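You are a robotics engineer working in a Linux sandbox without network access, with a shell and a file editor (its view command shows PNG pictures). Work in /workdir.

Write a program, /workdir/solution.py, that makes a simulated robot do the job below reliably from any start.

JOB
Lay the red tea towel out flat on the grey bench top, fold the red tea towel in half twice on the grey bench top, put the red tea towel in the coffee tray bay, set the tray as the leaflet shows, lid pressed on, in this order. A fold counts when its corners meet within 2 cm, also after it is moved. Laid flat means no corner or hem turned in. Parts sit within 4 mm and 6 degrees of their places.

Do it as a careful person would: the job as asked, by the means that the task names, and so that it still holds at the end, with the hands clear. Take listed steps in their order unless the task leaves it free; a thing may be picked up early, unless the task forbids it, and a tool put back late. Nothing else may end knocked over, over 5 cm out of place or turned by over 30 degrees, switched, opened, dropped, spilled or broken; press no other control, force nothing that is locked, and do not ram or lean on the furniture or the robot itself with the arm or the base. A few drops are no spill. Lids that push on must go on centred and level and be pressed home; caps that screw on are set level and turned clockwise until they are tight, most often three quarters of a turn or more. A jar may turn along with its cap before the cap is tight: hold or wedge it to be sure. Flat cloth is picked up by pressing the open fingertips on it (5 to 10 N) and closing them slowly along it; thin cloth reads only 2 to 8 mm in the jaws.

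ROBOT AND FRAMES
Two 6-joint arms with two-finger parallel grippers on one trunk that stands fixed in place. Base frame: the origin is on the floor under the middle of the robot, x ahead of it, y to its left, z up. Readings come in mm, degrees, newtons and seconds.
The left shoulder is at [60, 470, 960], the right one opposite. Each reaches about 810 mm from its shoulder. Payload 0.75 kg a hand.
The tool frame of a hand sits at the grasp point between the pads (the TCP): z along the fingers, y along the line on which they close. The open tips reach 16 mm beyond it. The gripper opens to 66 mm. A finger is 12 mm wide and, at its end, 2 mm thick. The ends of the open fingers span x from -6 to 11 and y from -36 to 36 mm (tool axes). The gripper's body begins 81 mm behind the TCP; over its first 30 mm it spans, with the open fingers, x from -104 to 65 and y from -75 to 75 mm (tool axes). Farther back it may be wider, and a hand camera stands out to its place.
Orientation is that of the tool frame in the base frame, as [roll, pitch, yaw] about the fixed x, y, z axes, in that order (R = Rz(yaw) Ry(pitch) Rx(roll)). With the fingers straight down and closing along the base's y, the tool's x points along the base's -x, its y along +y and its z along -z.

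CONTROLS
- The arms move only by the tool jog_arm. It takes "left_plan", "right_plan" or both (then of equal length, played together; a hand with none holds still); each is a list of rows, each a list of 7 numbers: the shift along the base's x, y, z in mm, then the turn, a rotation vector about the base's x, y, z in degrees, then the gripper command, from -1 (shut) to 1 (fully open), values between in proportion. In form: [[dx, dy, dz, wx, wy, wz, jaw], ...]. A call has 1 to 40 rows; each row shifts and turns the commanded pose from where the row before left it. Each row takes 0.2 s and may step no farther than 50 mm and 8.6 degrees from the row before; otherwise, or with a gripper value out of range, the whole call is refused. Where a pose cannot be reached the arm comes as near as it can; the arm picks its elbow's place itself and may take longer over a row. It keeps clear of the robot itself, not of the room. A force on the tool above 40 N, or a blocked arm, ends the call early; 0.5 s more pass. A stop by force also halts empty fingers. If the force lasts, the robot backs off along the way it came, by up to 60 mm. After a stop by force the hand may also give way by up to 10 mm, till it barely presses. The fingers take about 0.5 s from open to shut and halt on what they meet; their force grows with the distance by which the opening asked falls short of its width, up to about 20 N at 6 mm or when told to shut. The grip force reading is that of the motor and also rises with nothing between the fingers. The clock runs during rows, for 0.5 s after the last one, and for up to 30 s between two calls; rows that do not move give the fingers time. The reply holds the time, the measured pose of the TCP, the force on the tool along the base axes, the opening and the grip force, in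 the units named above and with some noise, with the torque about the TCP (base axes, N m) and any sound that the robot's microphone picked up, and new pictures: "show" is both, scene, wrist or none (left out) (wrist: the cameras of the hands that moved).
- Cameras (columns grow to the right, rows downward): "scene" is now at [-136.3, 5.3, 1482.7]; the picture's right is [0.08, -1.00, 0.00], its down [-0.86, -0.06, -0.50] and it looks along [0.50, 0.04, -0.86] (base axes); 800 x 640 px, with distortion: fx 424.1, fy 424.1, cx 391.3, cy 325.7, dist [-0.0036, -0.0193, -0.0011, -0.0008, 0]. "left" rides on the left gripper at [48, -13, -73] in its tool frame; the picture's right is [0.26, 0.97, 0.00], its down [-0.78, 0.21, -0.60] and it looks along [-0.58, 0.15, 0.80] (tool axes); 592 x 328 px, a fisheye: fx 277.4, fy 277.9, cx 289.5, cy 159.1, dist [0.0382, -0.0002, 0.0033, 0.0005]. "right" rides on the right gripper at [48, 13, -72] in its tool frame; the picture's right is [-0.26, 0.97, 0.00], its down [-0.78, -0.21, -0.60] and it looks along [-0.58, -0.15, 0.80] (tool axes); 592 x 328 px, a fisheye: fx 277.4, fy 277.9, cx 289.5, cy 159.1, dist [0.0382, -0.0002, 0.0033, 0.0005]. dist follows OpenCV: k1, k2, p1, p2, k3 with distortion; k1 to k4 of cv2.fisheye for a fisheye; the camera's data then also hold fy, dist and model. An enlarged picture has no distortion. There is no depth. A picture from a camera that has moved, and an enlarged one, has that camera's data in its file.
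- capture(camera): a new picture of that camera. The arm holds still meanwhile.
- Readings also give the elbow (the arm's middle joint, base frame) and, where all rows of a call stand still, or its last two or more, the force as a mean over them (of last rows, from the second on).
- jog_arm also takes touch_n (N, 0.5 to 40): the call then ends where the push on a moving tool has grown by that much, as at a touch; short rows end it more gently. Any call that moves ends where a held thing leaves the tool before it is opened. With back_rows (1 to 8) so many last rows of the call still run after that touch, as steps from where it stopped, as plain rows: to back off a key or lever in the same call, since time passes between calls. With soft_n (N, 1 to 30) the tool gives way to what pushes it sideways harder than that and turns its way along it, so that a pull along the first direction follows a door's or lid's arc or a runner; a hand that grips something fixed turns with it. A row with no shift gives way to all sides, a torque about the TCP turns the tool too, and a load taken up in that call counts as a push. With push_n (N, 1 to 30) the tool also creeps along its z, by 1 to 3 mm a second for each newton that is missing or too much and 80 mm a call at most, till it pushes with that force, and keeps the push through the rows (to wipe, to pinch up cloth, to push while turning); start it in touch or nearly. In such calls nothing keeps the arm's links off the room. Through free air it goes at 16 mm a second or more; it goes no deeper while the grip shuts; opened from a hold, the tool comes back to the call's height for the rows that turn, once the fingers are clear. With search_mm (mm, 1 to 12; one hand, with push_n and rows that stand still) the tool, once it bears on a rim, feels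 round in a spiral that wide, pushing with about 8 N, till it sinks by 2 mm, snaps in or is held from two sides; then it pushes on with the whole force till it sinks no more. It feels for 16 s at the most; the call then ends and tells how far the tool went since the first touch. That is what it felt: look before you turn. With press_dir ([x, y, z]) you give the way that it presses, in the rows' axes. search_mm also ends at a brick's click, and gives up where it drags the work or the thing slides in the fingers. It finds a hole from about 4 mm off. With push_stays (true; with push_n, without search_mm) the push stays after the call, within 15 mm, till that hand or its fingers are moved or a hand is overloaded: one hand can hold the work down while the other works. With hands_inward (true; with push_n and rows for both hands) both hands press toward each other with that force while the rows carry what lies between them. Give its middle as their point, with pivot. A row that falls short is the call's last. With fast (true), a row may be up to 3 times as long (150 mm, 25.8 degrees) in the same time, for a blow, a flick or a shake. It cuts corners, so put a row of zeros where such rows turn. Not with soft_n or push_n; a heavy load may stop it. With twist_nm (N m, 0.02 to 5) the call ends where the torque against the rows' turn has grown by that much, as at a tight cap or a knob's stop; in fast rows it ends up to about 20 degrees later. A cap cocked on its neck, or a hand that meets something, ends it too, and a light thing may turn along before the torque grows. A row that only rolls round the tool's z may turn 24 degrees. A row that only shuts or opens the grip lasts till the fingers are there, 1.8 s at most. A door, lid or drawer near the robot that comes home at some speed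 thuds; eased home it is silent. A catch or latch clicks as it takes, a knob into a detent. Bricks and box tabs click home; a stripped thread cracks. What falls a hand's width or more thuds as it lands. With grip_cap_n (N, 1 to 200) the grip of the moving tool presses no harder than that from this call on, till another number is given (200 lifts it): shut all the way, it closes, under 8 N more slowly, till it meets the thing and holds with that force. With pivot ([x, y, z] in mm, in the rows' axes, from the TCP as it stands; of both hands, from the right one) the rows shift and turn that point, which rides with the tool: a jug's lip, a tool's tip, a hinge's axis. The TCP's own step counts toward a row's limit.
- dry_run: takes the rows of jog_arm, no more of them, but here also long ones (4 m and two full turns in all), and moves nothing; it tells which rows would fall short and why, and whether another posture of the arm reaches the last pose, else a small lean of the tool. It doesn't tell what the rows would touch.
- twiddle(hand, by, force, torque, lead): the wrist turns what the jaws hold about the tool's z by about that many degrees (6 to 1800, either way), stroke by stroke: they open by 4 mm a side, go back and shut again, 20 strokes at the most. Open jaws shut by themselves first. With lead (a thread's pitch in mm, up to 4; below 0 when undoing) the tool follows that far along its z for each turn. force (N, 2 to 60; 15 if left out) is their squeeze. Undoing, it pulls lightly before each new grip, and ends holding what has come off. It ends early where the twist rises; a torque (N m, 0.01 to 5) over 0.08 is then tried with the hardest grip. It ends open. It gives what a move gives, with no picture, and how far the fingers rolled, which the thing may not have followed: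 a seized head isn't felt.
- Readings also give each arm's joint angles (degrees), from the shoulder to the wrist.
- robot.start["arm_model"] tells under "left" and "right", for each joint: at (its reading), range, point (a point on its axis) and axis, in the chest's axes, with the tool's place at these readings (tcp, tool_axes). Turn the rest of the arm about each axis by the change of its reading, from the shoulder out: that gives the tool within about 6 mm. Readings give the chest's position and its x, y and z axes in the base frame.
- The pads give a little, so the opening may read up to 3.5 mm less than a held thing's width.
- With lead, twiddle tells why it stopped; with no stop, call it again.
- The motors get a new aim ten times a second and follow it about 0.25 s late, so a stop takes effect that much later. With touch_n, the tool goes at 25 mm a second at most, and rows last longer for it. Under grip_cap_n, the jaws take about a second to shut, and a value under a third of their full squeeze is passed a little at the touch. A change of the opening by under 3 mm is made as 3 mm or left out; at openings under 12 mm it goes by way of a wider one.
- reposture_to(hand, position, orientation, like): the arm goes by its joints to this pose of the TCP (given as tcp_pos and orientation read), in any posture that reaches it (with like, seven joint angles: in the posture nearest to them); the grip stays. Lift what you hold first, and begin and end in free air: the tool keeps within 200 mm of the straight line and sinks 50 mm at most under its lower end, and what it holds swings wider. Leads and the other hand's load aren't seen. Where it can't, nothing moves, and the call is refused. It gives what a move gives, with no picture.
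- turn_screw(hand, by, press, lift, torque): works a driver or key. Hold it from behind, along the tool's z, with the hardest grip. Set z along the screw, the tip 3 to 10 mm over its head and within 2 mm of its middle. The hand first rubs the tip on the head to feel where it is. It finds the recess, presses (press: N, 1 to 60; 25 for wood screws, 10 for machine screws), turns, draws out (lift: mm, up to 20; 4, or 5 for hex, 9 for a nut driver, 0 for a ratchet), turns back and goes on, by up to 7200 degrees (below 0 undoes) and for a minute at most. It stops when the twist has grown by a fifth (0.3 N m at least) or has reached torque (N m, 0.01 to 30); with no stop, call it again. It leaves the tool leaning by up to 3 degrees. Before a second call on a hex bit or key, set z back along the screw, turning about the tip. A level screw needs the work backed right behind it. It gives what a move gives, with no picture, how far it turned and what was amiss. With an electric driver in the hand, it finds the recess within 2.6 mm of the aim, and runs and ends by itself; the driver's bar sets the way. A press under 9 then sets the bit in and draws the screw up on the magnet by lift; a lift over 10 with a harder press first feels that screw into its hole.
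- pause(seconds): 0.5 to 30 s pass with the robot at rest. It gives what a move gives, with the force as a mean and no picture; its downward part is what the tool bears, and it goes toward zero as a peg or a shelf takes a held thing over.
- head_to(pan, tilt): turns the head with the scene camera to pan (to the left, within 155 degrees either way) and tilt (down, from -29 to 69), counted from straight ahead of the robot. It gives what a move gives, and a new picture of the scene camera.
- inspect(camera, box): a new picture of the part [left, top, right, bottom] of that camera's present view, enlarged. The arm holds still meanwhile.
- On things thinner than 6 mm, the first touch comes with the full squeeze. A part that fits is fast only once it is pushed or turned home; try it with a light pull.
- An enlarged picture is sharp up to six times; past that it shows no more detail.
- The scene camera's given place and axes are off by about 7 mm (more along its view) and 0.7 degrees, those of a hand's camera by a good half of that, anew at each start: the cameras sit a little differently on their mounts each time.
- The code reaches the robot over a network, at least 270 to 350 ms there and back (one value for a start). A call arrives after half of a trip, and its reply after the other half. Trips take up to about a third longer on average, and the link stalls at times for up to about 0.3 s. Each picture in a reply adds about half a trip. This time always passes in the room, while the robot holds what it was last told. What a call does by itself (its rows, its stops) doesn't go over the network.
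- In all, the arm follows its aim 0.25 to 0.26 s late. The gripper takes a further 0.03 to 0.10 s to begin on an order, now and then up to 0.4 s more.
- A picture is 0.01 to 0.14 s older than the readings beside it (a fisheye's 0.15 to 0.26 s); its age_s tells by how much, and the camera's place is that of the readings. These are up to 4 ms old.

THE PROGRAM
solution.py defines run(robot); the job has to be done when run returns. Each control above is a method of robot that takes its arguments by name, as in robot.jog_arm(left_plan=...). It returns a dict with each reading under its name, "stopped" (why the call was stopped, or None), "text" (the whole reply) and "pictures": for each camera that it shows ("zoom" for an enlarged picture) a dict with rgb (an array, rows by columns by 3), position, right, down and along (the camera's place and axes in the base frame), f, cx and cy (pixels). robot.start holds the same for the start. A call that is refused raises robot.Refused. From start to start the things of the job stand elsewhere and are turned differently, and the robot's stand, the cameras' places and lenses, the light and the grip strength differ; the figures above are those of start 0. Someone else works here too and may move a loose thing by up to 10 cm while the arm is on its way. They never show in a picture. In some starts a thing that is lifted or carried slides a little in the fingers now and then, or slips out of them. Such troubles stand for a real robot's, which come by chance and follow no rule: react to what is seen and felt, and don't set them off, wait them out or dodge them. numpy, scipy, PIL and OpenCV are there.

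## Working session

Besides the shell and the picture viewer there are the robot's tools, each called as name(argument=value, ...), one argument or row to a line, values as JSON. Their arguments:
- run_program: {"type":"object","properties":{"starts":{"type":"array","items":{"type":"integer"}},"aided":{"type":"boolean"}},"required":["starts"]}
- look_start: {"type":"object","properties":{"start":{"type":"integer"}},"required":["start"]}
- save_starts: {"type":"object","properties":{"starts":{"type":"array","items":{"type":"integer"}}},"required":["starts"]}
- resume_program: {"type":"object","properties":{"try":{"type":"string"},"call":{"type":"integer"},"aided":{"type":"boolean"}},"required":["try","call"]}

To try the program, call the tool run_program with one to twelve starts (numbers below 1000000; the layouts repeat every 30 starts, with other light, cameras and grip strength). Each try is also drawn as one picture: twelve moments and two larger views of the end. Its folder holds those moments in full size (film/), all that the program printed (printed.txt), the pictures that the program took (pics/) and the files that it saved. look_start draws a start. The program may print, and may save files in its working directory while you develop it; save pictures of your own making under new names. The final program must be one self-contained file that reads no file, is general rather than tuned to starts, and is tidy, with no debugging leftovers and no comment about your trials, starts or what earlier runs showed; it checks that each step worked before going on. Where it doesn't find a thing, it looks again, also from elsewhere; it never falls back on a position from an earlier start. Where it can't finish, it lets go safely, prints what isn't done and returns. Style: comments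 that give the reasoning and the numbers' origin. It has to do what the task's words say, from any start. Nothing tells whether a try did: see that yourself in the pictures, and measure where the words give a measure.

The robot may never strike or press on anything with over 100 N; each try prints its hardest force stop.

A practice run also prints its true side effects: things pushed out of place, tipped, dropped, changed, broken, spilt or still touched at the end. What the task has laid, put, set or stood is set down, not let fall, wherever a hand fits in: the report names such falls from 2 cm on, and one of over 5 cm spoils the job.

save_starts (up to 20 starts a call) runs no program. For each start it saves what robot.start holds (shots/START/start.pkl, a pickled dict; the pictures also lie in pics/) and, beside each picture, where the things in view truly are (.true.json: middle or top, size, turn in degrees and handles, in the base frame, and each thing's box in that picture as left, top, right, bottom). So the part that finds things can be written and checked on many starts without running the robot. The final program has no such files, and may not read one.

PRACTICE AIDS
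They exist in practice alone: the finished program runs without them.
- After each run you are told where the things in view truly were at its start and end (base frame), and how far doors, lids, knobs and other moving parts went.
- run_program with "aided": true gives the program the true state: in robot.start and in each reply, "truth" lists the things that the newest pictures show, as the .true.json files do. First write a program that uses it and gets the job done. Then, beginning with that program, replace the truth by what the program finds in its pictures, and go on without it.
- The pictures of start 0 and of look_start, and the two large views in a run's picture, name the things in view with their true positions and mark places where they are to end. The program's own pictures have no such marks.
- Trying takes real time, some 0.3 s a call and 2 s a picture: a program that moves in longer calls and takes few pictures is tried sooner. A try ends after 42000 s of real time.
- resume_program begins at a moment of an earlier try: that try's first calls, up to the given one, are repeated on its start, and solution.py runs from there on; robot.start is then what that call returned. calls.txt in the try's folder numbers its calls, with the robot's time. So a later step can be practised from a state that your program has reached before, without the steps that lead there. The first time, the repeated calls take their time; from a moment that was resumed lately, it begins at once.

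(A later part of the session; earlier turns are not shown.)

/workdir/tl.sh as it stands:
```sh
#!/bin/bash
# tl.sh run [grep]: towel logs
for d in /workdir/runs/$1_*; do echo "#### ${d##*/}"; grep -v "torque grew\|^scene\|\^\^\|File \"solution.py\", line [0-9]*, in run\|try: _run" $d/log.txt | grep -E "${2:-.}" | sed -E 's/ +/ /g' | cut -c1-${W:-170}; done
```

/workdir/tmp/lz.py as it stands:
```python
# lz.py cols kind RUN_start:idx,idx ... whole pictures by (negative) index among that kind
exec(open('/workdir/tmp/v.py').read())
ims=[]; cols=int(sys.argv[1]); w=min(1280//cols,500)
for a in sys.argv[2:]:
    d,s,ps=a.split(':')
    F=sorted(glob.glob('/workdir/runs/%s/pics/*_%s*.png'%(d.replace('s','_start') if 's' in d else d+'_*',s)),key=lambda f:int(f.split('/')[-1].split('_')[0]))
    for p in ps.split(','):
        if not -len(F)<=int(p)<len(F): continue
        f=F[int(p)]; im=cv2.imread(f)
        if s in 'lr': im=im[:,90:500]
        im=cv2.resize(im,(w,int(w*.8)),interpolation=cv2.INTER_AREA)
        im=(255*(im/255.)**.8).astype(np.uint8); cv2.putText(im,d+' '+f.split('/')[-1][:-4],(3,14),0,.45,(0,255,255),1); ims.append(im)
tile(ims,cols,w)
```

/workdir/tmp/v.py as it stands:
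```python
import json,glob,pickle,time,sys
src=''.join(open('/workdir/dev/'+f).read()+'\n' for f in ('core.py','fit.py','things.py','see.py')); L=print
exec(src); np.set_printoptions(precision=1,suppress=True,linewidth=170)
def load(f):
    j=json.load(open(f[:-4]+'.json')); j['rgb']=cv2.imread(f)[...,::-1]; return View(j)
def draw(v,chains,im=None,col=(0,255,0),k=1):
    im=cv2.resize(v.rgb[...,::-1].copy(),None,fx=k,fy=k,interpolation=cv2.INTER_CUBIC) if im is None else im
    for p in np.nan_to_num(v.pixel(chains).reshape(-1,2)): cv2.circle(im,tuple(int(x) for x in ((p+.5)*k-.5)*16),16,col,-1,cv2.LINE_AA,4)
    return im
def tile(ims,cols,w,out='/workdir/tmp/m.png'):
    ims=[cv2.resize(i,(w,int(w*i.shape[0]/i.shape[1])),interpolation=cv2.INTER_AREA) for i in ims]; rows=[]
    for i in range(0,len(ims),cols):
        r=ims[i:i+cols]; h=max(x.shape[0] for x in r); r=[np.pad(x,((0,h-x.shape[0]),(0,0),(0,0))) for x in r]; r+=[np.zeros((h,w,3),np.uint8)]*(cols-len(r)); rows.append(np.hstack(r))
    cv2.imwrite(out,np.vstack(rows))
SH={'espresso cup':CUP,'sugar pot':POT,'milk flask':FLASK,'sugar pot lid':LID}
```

resume_program(
  try="runs/152_start32",
  call=245,
  aided=true,
)

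```text
start 32: the program ran to its end; ended at 706 s after 105 calls; force stops 0; side effects: none; picture: runs/162_start32/film.png
truly, at the start (base frame, mm): red tea towel middle [332.0, 327.0, 761.0], its own corners [[353.0, 397.0, 743.0], [428.0, 305.0, 763.0], [341.0, 194.0, 741.0], [248.0, 415.0, 741.0]], 26% lying open; grey bench top top [575.0, 10.0, 740.0], turned -90.0 degrees; coffee tray bay top [395.0, -17.0, 745.0], turned -90.0 degrees; espresso cup middle [280.0, -345.0, 777.0], turned -94.0 degrees; espresso cup middle [364.0, -351.0, 777.0], turned -94.0 degrees; espresso cup middle [275.0, -429.0, 777.0], turned -94.0 degrees; espresso cup middle [345.0, -438.0, 777.0], turned 4.0 degrees; sugar pot middle [448.0, -356.0, 779.0], turned -94.0 degrees; milk flask middle [535.0, -395.0, 786.0], turned 73.0 degrees; sugar pot lid middle [455.0, -427.0, 762.0], turned 178.0 degrees; coffee tray middle [395.0, -100.0, 755.0], turned -90.0 degrees; crockery board middle [397.0, -395.0, 744.0], turned -94.0 degrees; leaflet middle [705.0, -180.0, 873.0], turned -90.0 degrees
truly, at the end (base frame, mm): red tea towel middle [369.0, 535.0, 751.0], its own corners [[463.0, 453.0, 747.0], [445.0, 462.0, 754.0], [457.0, 464.0, 750.0], [460.0, 455.0, 749.0]], 25% lying open; grey bench top top [575.0, 10.0, 740.0], turned -90.0 degrees; coffee tray bay top [396.0, 536.0, 745.0], turned -91.0 degrees; espresso cup middle [280.0, -345.0, 777.0], turned -94.0 degrees; espresso cup middle [364.0, -351.0, 777.0], turned -94.0 degrees; espresso cup middle [275.0, -429.0, 777.0], turned -94.0 degrees; espresso cup middle [345.0, -438.0, 777.0], turned 4.0 degrees; sugar pot middle [448.0, -356.0, 779.0], turned -94.0 degrees; milk flask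 middle [535.0, -395.0, 786.0], turned 73.0 degrees; sugar pot lid middle [455.0, -427.0, 762.0], turned 178.0 degrees; coffee tray middle [394.0, 452.0, 755.0], turned -91.0 degrees; crockery board middle [397.0, -395.0, 744.0], turned -94.0 degrees
```

```bash
cd /workdir && ./tl.sh 162; python3 tmp/lz.py 4 162:z:3,-7,-6,-5,-4,-3,-2,-1
```

```text
#### 162_start32
 piece [378.7 -26.5] 34 396 x 149 fill 0.946
 place [350. 0. 40.] 34
 piece [497.5 129.9] 41 403 x 148 fill 0.984
13 SLEWED t=510 692,196,1 397,-69,1 393,-66,3 689,191,2 top 12 open 0.52 GAP 5.0 6.0
 l shift [ -3.3 -16.1] [-4.1 1.7] level 1.9 z 747
24 CLOSE
 HOLD l d27 w 2.7 f 7
27 HELD K
 scoop shift [-21.6 -4.2] [-2.6 3. ] floor 736
36 under t=558 688,196,1 389,-62,1 387,-62,3 685,191,2 top 39 open 0.50 GAP 3.0 6.0
 in jaws 23 15 moved [-2. 6.]
38 slid t=562 688,196,1 395,-61,13 393,-61,15 685,191,2 top 39 open 0.50 GAP 3.0 6.0
39 HELD 2
 span 96
 HOLD r d21 w 2.3 f 32 (-2 0 35) (-1 3 37)
 end 0.61 [456.7 29.9] 46 guess off [ 8.7 26.3]
 aim [ -0.4 -14.9] [-16.7 -17.3]
 lean [-20.2 -19.5] [18.1 26.2]
 aim [-0.7 -0.7] [4.9 0.8]
 lean [-20.1 -19.7] [ 9.6 26. ]
55 | l s49 z54 B201 | r s49 z54 B204
55 UV (0 0 1) (-88 4 83) (-85 5 85) (-6 -1 2) top 87 MAX 120
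 aim [ 0.7 -0.7] [0.7 2.1]
 lean [-20.1 -19. ] [12.3 26.1]
60 | l s24 z22 B200 | r s25 z24 B198
60 UV (0 0 1) (-62 4 53) (-60 3 55) (-6 -1 2) top 56 MAX 81
 piece [390.2 -44.7] 46 199 x 157 fill 0.962
67 FOLD2 UV (0 0 1) (-16 2 7) (-6 3 4) (-4 -1 2) top 18 MAX 17
 piece [453. 142.8] -44 199 x 155 fill 0.967
77 SHOVED UV (0 0 1) (-16 2 7) (-6 3 4) (-4 -1 2) top 18 MAX 17
 sight 0.47 [-1.6 11.2 0.9] [-0.4 1.5 -1.3]
79 BAY [395.4 535.8 745.5]
 l shift [ -5.2 -18.5] [ 0.8 -3.5] level 5.1 z 743
89 CLOSE
 HOLD l d34 w 3.5 f 32
92 HELD 3
93 held t=680 465,11,1 454,24,7 464,16,4 461,13,2 top 45 open 0.23 GAP 5.0 5.0 18.0
95 wall t=685 433,183,1 429,201,6 436,191,4 430,186,2 top 86 open 0.22 GAP 4.0 8.0 19.0
97 rings t=689 442,334,16 439,354,22 446,344,20 441,338,18 top 87 open 0.22 GAP 5.0 8.0 21.0
99 in t=695 463,453,7 444,463,14 457,464,10 460,455,9 top 56 open 0.23 GAP 4.0 10.0 23.0
99 IN
105 BAYED t=705 463,453,7 445,462,14 457,464,10 460,455,9 top 35 open 0.25 GAP 4.0 10.0 21.0 bay [-123. -83.] [82. 76.]
105 BAY UV (0 0 7) (-18 9 14) (-6 11 10) (-3 2 9) top 35 MAX 21
```

View /workdir/tmp/m.png

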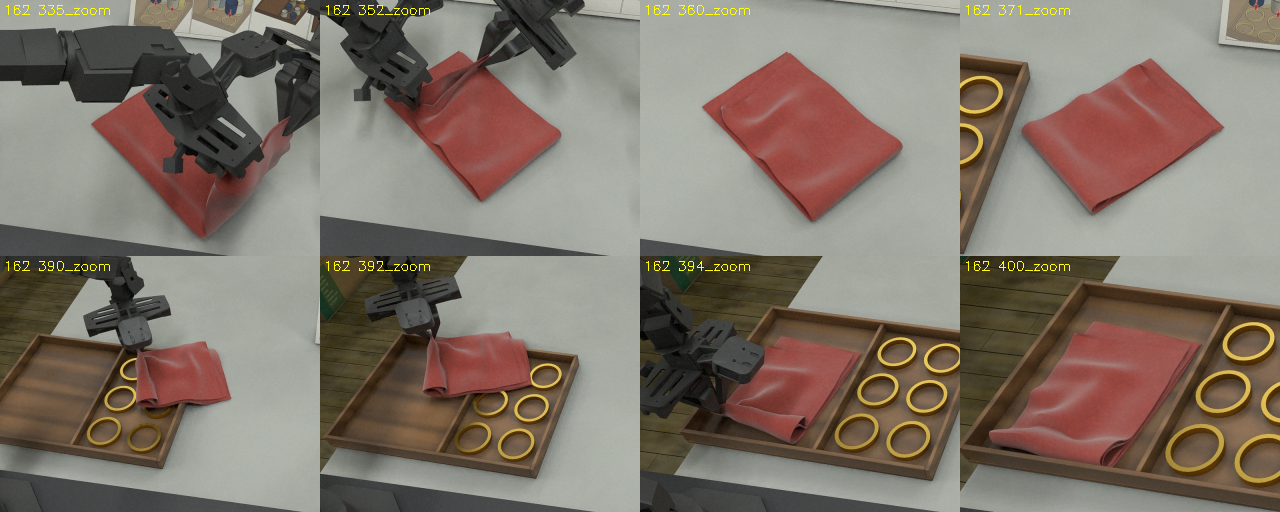

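```bash
cd /workdir && wc -l dev/*.py && cat dev/fold.py
```

```text
   236 dev/cloth.py
   228 dev/cloth_136.py
   369 dev/core.py
   311 dev/crock.py
    77 dev/dbg.py
     6 dev/e.py
     7 dev/e1.py
     8 dev/e10.py
    18 dev/e11.py
     4 dev/e12.py
    25 dev/e13.py
    33 dev/e14.py
    12 dev/e15.py
    27 dev/e16.py
    30 dev/e17.py
    15 dev/e18.py
     9 dev/e2.py
    12 dev/e3.py
     9 dev/e4.py
     4 dev/e5.py
    11 dev/e6.py
     9 dev/e7.py
    22 dev/e8.py
     9 dev/e9.py
    13 dev/e_play.py
    10 dev/e_x.py
   150 dev/fit.py
   205 dev/fold.py
   204 dev/fold_136.py
   204 dev/fold_flip.py
   182 dev/fold_margin.py
   203 dev/fold_tent.py
   155 dev/lay.py
   163 dev/lib0.py
    14 dev/m1.py
     1 dev/params.py
    86 dev/pinch.py
   231 dev/see.py
     1 dev/sites.py
   214 dev/spread.py
   115 dev/things.py
   169 dev/towel.py
   150 dev/towel_old.py
    46 dev/vis.py
     5 dev/wrap.py
  4012 total
# ---------------------------------------------------------------------------
# Folding
# ---------------------------------------------------------------------------

def far_corners(bot, hems, guess, ahead, width):
    """For each hand the corner on which it is to lay its own, and the heading of that end."""
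    end, ahead = find_end(bot.zoom(at_height(guess - 50 * toward(ahead), BENCH), 150 + width / 2.5), guess, ahead, width)
    v = toward(ahead + 90)
    return {arm: Hem(end + arm.side * width / 2 * v, -arm.side * v, -toward(ahead), hem.along - 2, hem.depth)
            for arm, hem in hems.items()}, ahead


def come_down(bot, pair, corners, ahead, lean, steps, reach=20):
    """Bring each hand toward its corner by steps of (mm short, height), aiming anew by its own camera between them."""
    Rs = {arm: pair.pose(arm, at_height(corner.corner, BENCH + 22), ahead, lean)[1] for arm, corner in corners.items()}
    for k, (short, height) in enumerate(steps):
        if k:
            L('   aim',*[corner.align(arm.look(), reach)[:2] for arm, corner in corners.items()])
        bot.move({arm: [(at_height(corner.grasp - short * toward(ahead), BENCH + height) - Rs[arm] @ TIPS, Rs[arm])]
                  for arm, corner in corners.items()}, step=9)
        keep(*corners)
    L('   lean',*[(a.R[:,2]@about_z(ahead))[:2]*57.3 for a in corners])


def roll_crease(bot, corners, mapped, ahead, half):
    """Edge each hand forward until its end of the crease has rolled to the middle of the cloth.

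    A pinch takes more or less cloth, by 2 cm. The crease tells how much, since it moves on in jumps of 21 mm,
    and for a pinch of the usual depth the last jump comes 37 mm short of the corner."""
    u, limits = toward(ahead), {}
    moving, middle = list(corners), sum(corner.corner for corner in mapped.values()) / 2 - half * u
    while moving:
        view = bot.zoom(at_height(middle, BENCH), 270); o=''
        for arm in list(moving):
            short, below = (corners[arm].grasp - arm.tips) @ u, mapped[arm].to_crease(view); o+=' | %s s%.0f z%.0f B%d'%(arm.name[0],short,arm.tips[2]-740,below)
            if below < limits.setdefault(arm, np.clip(below - 10, half + 5, half + 11)) or short < 26:
                corners[arm].depth += short - 37 if short < 54 else 0
                moving.remove(arm)
        L(_n[0],o,*(['  T',(globals()['corners'](bot)@u).round(),globals()['corners'](bot)[:,2]-740] if 'truth' in bot.now else []))
        if moving and bot.rows({arm: [[*(2 * u), 0, 0, 0, arm.jaw]] * 3 for arm in moving})["stopped"]:
            raise Undone("the fold was hindered")


def first_fold(bot, site, sheet):
    """Turn the near long hem over onto the far one. Lifting it also draws the far one within reach."""
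    flat_piece = Piece(sheet, 0)
    ahead, u = flat_piece.ahead, flat_piece.u
    pair, hems = take_near_hem(bot, sheet); L(_n[0],'HELD 1')
    start = flat(bot.left.tips + bot.right.tips) / 2
    foot = vec(max(285, site.edge + 25), start[1], BENCH)
    pair.go((at_height(start, BENCH + 50), ahead, 0), (foot + 5 * u + 85 * UP, ahead, -10), (foot + 135 * UP, ahead, -21),
            (foot + 20 * u + 122 * UP, ahead, -28), step=12)
    corners, ahead = far_corners(bot, hems, foot + 215 * u, ahead, LENGTH)
    mapped = copy.deepcopy(list(corners.values()))
    pair.go((foot + 65 * u + 100 * UP, ahead, -35), step=12)
    come_down(bot, pair, corners, ahead, -35, [(85, 75), (62, 60)], 35)
    roll_crease(bot, corners, dict(zip(corners, mapped)), ahead, WIDTH / 2)
    come_down(bot, pair, corners, ahead, -35, [(19, 60), (10, 42), (2, 25)]); bot.zoom(at_height(foot+130*u,740),270); pf(bot,'low')
    let_down(bot, hems)
    return Piece(site.towel(), ahead + 90)


def let_down(bot, arms):
    bot.move({arm: [(arm.p, None)] for arm in arms}, width=34)
    bot.call("pause", seconds=0.5)
    bot.move({arm: [(arm.p - 50 * arm.R[:, 2], None)] for arm in arms}, step=12)
    park(bot, *arms)


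def end_grip(arm, ahead):
    """The hands lean apart, both with the camera on the left, to fit side by side at the strip's end."""
    return leaning(down(ahead + 90), -arm.side * toward(ahead + 90), 20 if arm.side > 0 else 28)


def strip_place(bot, site):
    """The near end and the heading with most room for the strip, which has to point between leaflet and tray."""
    leaflet = placed(line((0, -210, 0), (0, 210, 0), 3).reshape(-1, 3), site.leaflet)
    tray = placed(line((-128, -185, 0), (128, -185, 0), 3).reshape(-1, 3), site.tray)

    def room(place):
        near, ahead = vec(*place[:2], 0), place[2]
        left, right = near + WIDTH / 4 * toward(ahead + 90), near - WIDTH / 4 * toward(ahead + 90)
        local = abs((np.vstack([leaflet, tray]) - near - LENGTH / 2 * toward(ahead)) @ about_z(ahead))[:, :2] - (LENGTH / 2, WIDTH / 4)
        gaps = (np.where(local.max(1) > 0, np.hypot(*local.clip(0).T), local.max(1)).min(), left[0] - site.edge, right[0] - 330,
                right[1] - (site.home[1] - 90), 590 - dist(left, bot.left.shoulder), 620 - dist(right, bot.right.shoulder))
        return min(*gaps, 35) - 0.25 * abs(ahead - 38) - 0.05 * dist(near, (345, 0))
    best = max(lattice(range(320, 421, 10), range(-70, 141, 10), range(25, 56, 5)), key=room); L('   place',best,'%.0f'%room(best))
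    return vec(*best[:2], 0), best[2]


def slew(bot, site, strip):
    """Turn the strip on the bench until one end points at the robot, where both hands reach it."""
    near, ahead = strip_place(bot, site)
    middle, half = near + LENGTH / 2 * toward(ahead), LENGTH / 2 - 40
    drag(bot, {arm: [strip.middle + t * (middle - strip.middle)    # drawn apart a little, so that it stays smooth
                     + arm.side * (half + 3 * (t > 0)) * toward(strip.ahead + t * (ahead - strip.ahead)) for t in np.linspace(0, 1, 10)]
               for arm in (bot.left, bot.right)})
    return Piece(site.towel(), ahead)


def scoop(bot, arm, hem, R, entry):
    """Take a corner of several layers by its faces: a finger goes under where the hem is raised, and runs along it."""
    R, opening = leaning(R, hem.inward, 45), 64
    lower = -np.sign(R[2, 1]) * R[:, 1]
    finger = R @ TIPS + opening / 2 * lower

    def at(along, depth, z):
        return at_height(hem.corner + along * hem.leg + depth * hem.inward, z) - finger, R
    arm.move(*travel(arm, *at(20, -25, BENCH + 35)), width=FULL_WIDTH, step=45)
    arm.calibrate()
    f=hem.align(arm.look(), 32)
    arm.go(*at(20, -20, BENCH + 15), width=opening, step=12)
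    arm.rows(still(arm, 8), **pressing(3))
    floor = (arm.p + finger)[2]
    g=hem.align(arm.look(), 20, lambda p: floor); L('   scoop shift',f[:2],g[:2],'floor %.0f'%floor)
    arm.move(at(25, -25, floor + 25), at(entry - 4, -20, floor + 25), at(entry - 2, -10, floor + 2), step=8)
    arm.go(*at(entry, hem.depth, floor + 2), step=6, **pressing(2)); arm.look(); pf(bot,'under')
    arm.move(at(entry - 10, hem.depth + 2, floor + 5), at(hem.along, hem.depth, floor + 4), step=5); h=copy.deepcopy(hem); h.align(arm.look(),20,lambda p: floor+10); d=arm.p+finger-h.corner; L('   in jaws %.0f %.0f'%(d@hem.leg,d@hem.inward),'moved',((h.corner-hem.corner)@np.array([hem.leg,hem.inward]).T)); pf(bot,'slid')
    widths = np.append(np.linspace(opening, 12, 6), [0, 0, 0])
    arm.rows([[*(less / 2 * lower), 0, 0, 0, jaw_for(width)] for less, width in zip(-np.diff(widths), widths[1:])])


def second_fold(bot, site, strip):
    """Turn the strip's near end over onto its far one. Lifting it also draws the far one within reach."""
    arms, ahead, u = (bot.left, bot.right), strip.ahead, strip.u
    left, right = arms
    hems = {arm: Hem(corner.point, -arm.side * strip.v, u, along, depth)
            for arm, corner, (along, depth) in zip(arms, strip.spread.quad(ahead), ((P.get('al',14), P.get('dl',27)), (20, 21)))}
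    hems[left].rise = P.get('up',25)
    pinch(bot, {left: hems[left]}, {left: end_grip(left, ahead)}, thick=2); L(_n[0],'HELD K')
    scoop(bot, right, hems[right], end_grip(right, ahead), strip.width - 50); L(_n[0],'HELD 2')
    start = flat(left.tips + right.tips) / 2
    pair = Pair(bot, (left.tips - right.tips) @ strip.v - 3, {arm: end_grip(arm, 0) for arm in arms}); L('   span %.0f'%pair.span)
    bot.move({arm: arm.arc(*pair.pose(arm, at_height(start + arm.side * pair.span / 2 * strip.v, BENCH + 55), ahead, 0))
              for arm in arms}, step=10, twist=5); held(right,hems[right])
    # The crease is to lie as near as the head still sees it, and as far right as the hand keeps off the crockery.
    crease = vec(max(300, site.edge + 70), max(site.home[1] - 120, -125), BENCH)
    pair.go((crease - 15 * u + 110 * UP, ahead, -7), (crease - 66 * u + 175 * UP, ahead, -13), (crease - 30 * u + 150 * UP, ahead, -18), step=12)
    corners, ahead = far_corners(bot, hems, crease + LENGTH / 2 * u, ahead, strip.width)
    for corner in corners.values():
        corner.along, corner.depth = corner.along + 5, 24
    end, u = sum(corner.grasp for corner in corners.values()) / 2, toward(ahead)
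    mapped = dict(zip(corners, copy.deepcopy(list(corners.values()))))
    pair.go(*[(at_height(end - short * u, BENCH + height), ahead, -22) for short, height in ((175, 135), (135, 95))], step=11)
    come_down(bot, pair, corners, ahead, -22, [(100, 70), (80, 60)], 35)
    def note():
        view=bot.zoom(at_height(end-100*u,750),190); L(_n[0],*[' | %s s%.0f z%.0f B%d'%(a.name[0],(corners[a].grasp-a.tips)@u,a.tips[2]-740,mapped[a].to_crease(view)) for a in arms]); uv(bot,ahead,'  ')
    for a in arms: corners[a].align(a.look(),20)
    come_down(bot, pair, corners, ahead, -22, [(62, 58), (48, 55)]); note()
    come_down(bot, pair, corners, ahead, -22, [(36, 40), (24, 25)]); note(); right.look()
    let_down(bot, arms)
    return Piece(site.towel(), ahead)


# ---------------------------------------------------------------------------
# Into the bay
# ---------------------------------------------------------------------------

def sight_bay(bot, site):
    """Hold the empty hand over the bay and find where it truly is there."""
    arm, bay = bot.left, placed(BAY, site.tray)
    sight, R = Sight(arm), down(site.tray[2] + 90)
    arm.move(*travel(arm, at_height(bay + vec(30, 0, 0), 850), R), width=FULL_WIDTH, step=45)
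    for _ in range(3):
        v=sight.look(placed(np.concatenate([TRAY_EDGES, TRAY_FOOT]), site.tray), bay).view; dbg(drawn(v,placed(np.concatenate([TRAY_EDGES, TRAY_FOOT]), site.tray)))
        if sight.sure:
            return sight.offset
    return np.zeros(3)


def put_in_bay(bot, site, packet):
    """Tow the packet over the rim by its closed corner. Hanging, it would fall open; trailing, its layers stay as they lie."""
    arm = bot.left
    start = packet.middle - (packet.length / 2 - 35) * packet.u + (packet.width / 2 - 32) * packet.v
    goal = flat(placed(vec(70, -265, 0), site.tray))
    bend = vec(start[0], 0.65 * start[1] + 0.35 * goal[1], 0)
    drag(bot, {arm: [*np.linspace(start, bend, 4)[:3], *np.linspace(bend, goal - vec(10, 50, 0), 6), goal]})
    packet = Piece(site.towel(), -60); uv(bot,packet.ahead,'SHOVED')
    bay, along = placed(BAY, site.tray) - flat(sight_bay(bot, site)), site.tray[2]; L(_n[0],'BAY',bay)
    hem = Hem(packet.middle - packet.length / 2 * packet.u + packet.width / 2 * packet.v, -packet.v, packet.u, P.get('a3',12), P.get('d3',34))
    pinch(bot, {arm: hem}, {arm: upright(arm, hem.spot, packet.u, side=packet.ahead + 90)}, thick=2.5); L(_n[0],'HELD 3'); pf(bot,'held')
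    def over(x, y, z, spine):
        return reaching(arm, at_height(bay + about_z(along) @ vec(x, y, 0), BENCH + z), down(along + spine + 90))
    x, y, _ = about_z(-along) @ (arm.tips - bay); H=P.get('H',65)
    arm.move(over(x, y + 20, H, packet.ahead), over(85, -160, H, -55), step=14); bot.zoom(bay+vec(40,-200,20),260); pf(bot,'wall')
    arm.move(over(85, 0, H, -53), step=14); bot.zoom(bay+vec(30,-100,20),240); pf(bot,'rings')
    arm.move(over(60, 35, H, -42), over(0, 55, H, -22), over(-50, 62, H - 10, -8), over(-88, 62, 34, 0), step=10); bot.zoom(bay,200); pf(bot,'in'); L(_n[0],'IN')
    keep(arm)
    arm.go(*over(-84, 58, 24, 0), step=6)
    arm.grip(24)
    bot.call("pause", seconds=0.5)
    arm.go(arm.p + 60 * UP, step=10)
    park(bot, arm); bot.zoom(bay,150); pf(bot,'BAYED')


def bring_tray_back(bot, site):
    """Each hand draws the tray as far as it reaches. It stops 12 mm short, for the finger between it and the board."""
    for _ in range(5):
        site.see_tray()
        if dist(site.tray, site.home) < 30:
            return
        arm = bot.left if site.tray[1] > 230 else bot.right
        site.pull_tray(arm, -1, 185 if arm is bot.left else site.home[1] + 12)
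        park(bot, arm)
    raise Undone("the tray would not slide back")
```

```bash
cd /workdir && cat dev/m1.py dev/e2.py dev/dbg.py bp.sh tl.sh dev/wrap.py
```

```text
def run(robot):
    P.update(PARAMS)
    bot=Bot(robot); site=Site(bot); holder=None
    for k in range(4):
        if bot.now['clock']>800: break
        try:
            sheet=lay_flat(bot,site,holder); L('FLAT',_n[0],bot.now['clock'])
            strip=first_fold(bot,site,sheet); pf(bot,'FOLD1')
            if strip.length>410 or strip.width>165: raise Undone('strip')
            packet=second_fold(bot,site,strip); uv(bot,packet.ahead,'FOLD2')
            if packet.length>225 or packet.width>185: raise Undone('packet')
            put_in_bay(bot,site,packet); uv(bot,0,'BAY'); return
        except Undone as e:
            L(_n[0],'UNDONE',e); holder=one_hand(bot)
def run(robot):
    P.update(PARAMS)
    bot=Bot(robot); site=resumed(bot); sheet=site.towel()
    if sheet.area>80000:
        strip=first_fold(bot,site,sheet); pf(bot,'FOLD1')
    else: strip=Piece(sheet,60)
    if strip.ahead>60 or strip.middle[0]<400: strip=slew(bot,site,strip); pf(bot,'SLEWED')
    packet=second_fold(bot,site,strip); uv(bot,packet.ahead,'FOLD2')
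    put_in_bay(bot,site,packet); uv(bot,0,'BAY')
import pickle
np.set_printoptions(precision=1,suppress=True,linewidth=170)
_f=open('log.txt','w'); _n=[0]
def L(*a): print(*a,file=_f,flush=True)
_call=Bot.call
def _c(self,control,**k):
    r=_call(self,control,**k); _n[0]+=1
    if r.get('stopped'): L('   STOP',_n[0],r['stopped'][:100])
    for l in r['text'].split('\n'):
        if 'sound' in l or 'short' in l: L('   ',_n[0],l[:140])
    for a in ('left','right'):
        q=self.now[a+'_joint angles']; bad=q[5]<0 or abs(q[4])>170
        if bad!=_flip.get(a,False): L('   FLIP',_n[0],a,q); _flip[a]=bad
    return r
_flip={}; P={}
Bot.call=_c
def st(a,tag=''): L(_n[0],tag,a.bot.now['clock'],a.name[0],'p',a.p,'F',a.force,'w',a.width,a.bot.now[a.name+'_grasp_force'])
def towel(b):
    t=[x for x in b.now.get('truth',[]) if x['name']=='red tea towel']
    return t[0] if t else None
def pt(b,tag=''):
    t=towel(b); L(_n[0],tag,'t=%.0f'%b.now['clock'],t and ' '.join('%d,%d,%d'%(c[0],c[1],c[2]-740) for c in t['own_corners'])+' top %d open %.2f'%(t['top_z']-740,t['lies_open']))
def corners(b): return np.array(towel(b)['own_corners'],float) if towel(b) else np.zeros((4,3))
def near(b,p):
    C=corners(b); return flat(C[np.argmin(np.hypot(*(C-p)[:,:2].T))])
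def thing(b,n): return [x for x in b.now['truth'] if x['name']==n][0]
def look(b,tag,yc=-30):
    v=b.zoom(vec(430,yc,740),400); s=Spread(v); pt(b,tag)
    L('  area %.0f'%(s.area/1000),[(c.point[:2].astype(int).tolist(),int(c.angle),int(c.blunt)) for c in s.corners]); return s
_k=[0]
def dbg(im): _k[0]+=1; cv2.imwrite('dbg%03d.png'%_k[0],im)
def show(v,item,curves=None):
    im=v.rgb[...,::-1].copy()
    for c,col in ((curves,(255,0,255)),(item.shape.outline(item.pose[None],v.position),(0,255,0))):
        if c is not None:
            for p in v.pixel(c).reshape(-1,2):
                if abs(p).max()<2000: cv2.circle(im,tuple(int(x) for x in p*16),12,col,-1,cv2.LINE_AA,4)
    _k[0]+=1; cv2.imwrite('dbg%03d_%03d.jpg'%(_k[0],_n[0]),im)
def tr(b,item,goal):
    if 'truth' not in b.now: return
    T=[x for x in b.now['truth'] if x['name'] in('espresso cup','sugar pot','milk flask','sugar pot lid') and (x['name']=='sugar pot lid')==(item.kind=='lid')]; t=[x for x in b.now['truth'] if x['name']=='coffee tray']
    if not T or not t: return
    c=(item.top+item.foot)/2; x=min(T,key=lambda x:dist(x['centre'],c)); rings=placed(RINGS,[*t[0]['centre'][:2],t[0]['yaw']+90]); ring=min(rings,key=lambda r:dist(r,goal.top))
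    tt=vec(*x['centre'])-at_height(ring,(goal.top+goal.foot)[2]/2); L('      true',tt,x['foot_top_z'] if item.kind=='lid' and 'foot_top_z' in x else '','tilt',x['tilt'],'%.0f'%item.tilt,'ERR',c-(goal.top+goal.foot)/2-tt)
def drawn(v,curves):
    im=v.rgb[...,::-1].copy()
    for p in np.nan_to_num(v.pixel(curves).reshape(-1,2)):
        if abs(p).max()<2000: cv2.circle(im,tuple(int(x) for x in p*16),12,(255,0,255),-1,cv2.LINE_AA,4)
    return im
def pf(b,tag='',*_):
    if 'truth' not in b.now: return
    if not towel(b) or tag in('held','down'): b.call('capture',camera='scene')
    t=towel(b)
    if not t: return
    C=corners(b); D=np.linalg.norm(C[:,None]-C,axis=2); o=np.sort(D[np.triu_indices(4,1)])
    y=[x for x in b.now['truth'] if x['name']=='coffee tray bay']; K=np.array(t['corners'])[:,:2]
    L(_n[0],tag,'t=%.0f'%b.now['clock'],' '.join('%d,%d,%d'%(c[0],c[1],c[2]-740) for c in C),'top %d open %.2f'%(t['top_z']-740,t['lies_open']),'GAP',*(o[[0,1,5]].round() if o[5]<100 else o[:2].round()),*(['bay',K.min(0)-y[0]['top'][:2],K.max(0)-y[0]['top'][:2]] if y and tag[:3]=='BAY' else []))
SITES={265.4:([440.4,52.2,.4],[659.6,-27.5,-.1],218,290,87,[422.7,589.3,-6.4],-4),361.8:([489.2,-104.4,-.5],[711,-187.1,-1.7],268,293,0,[482.7,426,-2.9],-4.7),
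882.6:([413.8,-43.5,-.6],[632.9,-121.3,-2],236,290,0,[412.9,515,-.3],11.6),408.8:([460,7.6,.7],[699.3,-87.2,-.3],237,290,43,[451.4,569.9,-1.8],4.7),
247.8:([397.1,-154.1,.3],[623.6,-242.8,-1.2],222,284,-21,[425.7,380.8,5.8],2.2),266.9:([447.5,-96.9,-.2],[675.8,-194.1,-2.1],225,290,0,[448.7,450.3,-1.2],10)}
def resumed(b):
    b.call('head_to',pan=8,tilt=47); t=np.array(thing(b,'coffee tray')['centre'][:2])
    home,leaflet,edge,near,middle,tray,e=min(SITES.values(),key=lambda s:dist(s[5],t))
    s=Site.__new__(Site); s.bot=b; s.home,s.leaflet,s.tray=vec(*home),vec(*leaflet),vec(*tray); s.edge,s.near,s.middle,s.aside=edge,near,middle,home[1]+545
    b.scene_error[2]=e; return s
def crease(view,end,h,width,half):
    u=toward(h); M=sample(view,votes(view),grid(at_height(end-half*u,BENCH+2),u,toward(h+90),60,int(width/2))); n=M.shape[1]
    return np.array([half+60-int(np.argmin(M[:,k].sum(1).cumsum())) for k in (slice(n-45,n-15),slice(15,45))])
def held(a,hem):
    a.look()
    if not towel(a.bot): return
    C=corners(a.bot); C=C[np.linalg.norm(C-a.tips,axis=1)<70]; s=np.sign(a.R[:,1]@hem.inward)
    L('     HOLD',a.name[0],'d%d'%hem.depth,'w %.1f f %.0f'%(a.width,a.bot.now[a.name+'_grasp_force']),*['(%.0f %.0f %.0f)'%tuple((c-a.tips)@a.R*(1,s,-1)) for c in C])
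def uv(b,h,tag=''):
    if not towel(b): return
    C=corners(b); z=C[:,2]-740; C=(C-C[np.argmin(z+1e-3*np.arange(4))])@about_z(h); D=np.linalg.norm(C[:,None]-C,axis=2)
    L(_n[0],tag,'UV',*['(%.0f %.0f %.0f)'%(c[0],c[1],k) for c,k in zip(C,z)],'top %d MAX %.0f'%(towel(b)['top_z']-740,D.max()))
cd /workdir; echo "PARAMS=dict($2)" > dev/params.py; ./b.sh dev/core.py dev/fit.py dev/things.py dev/see.py dev/cloth.py dev/spread.py dev/fold.py dev/crock.py dev/dbg.py dev/sites.py dev/params.py dev/$1.py dev/wrap.py
#!/bin/bash
# tl.sh run [grep]: towel logs
for d in /workdir/runs/$1_*; do echo "#### ${d##*/}"; grep -v "torque grew\|^scene\|\^\^\|File \"solution.py\", line [0-9]*, in run\|try: _run" $d/log.txt | grep -E "${2:-.}" | sed -E 's/ +/ /g' | cut -c1-${W:-170}; done
_run=run
def run(robot):
    try: _run(robot)
    except Exception:
        import traceback; L(traceback.format_exc()[-900:])
```

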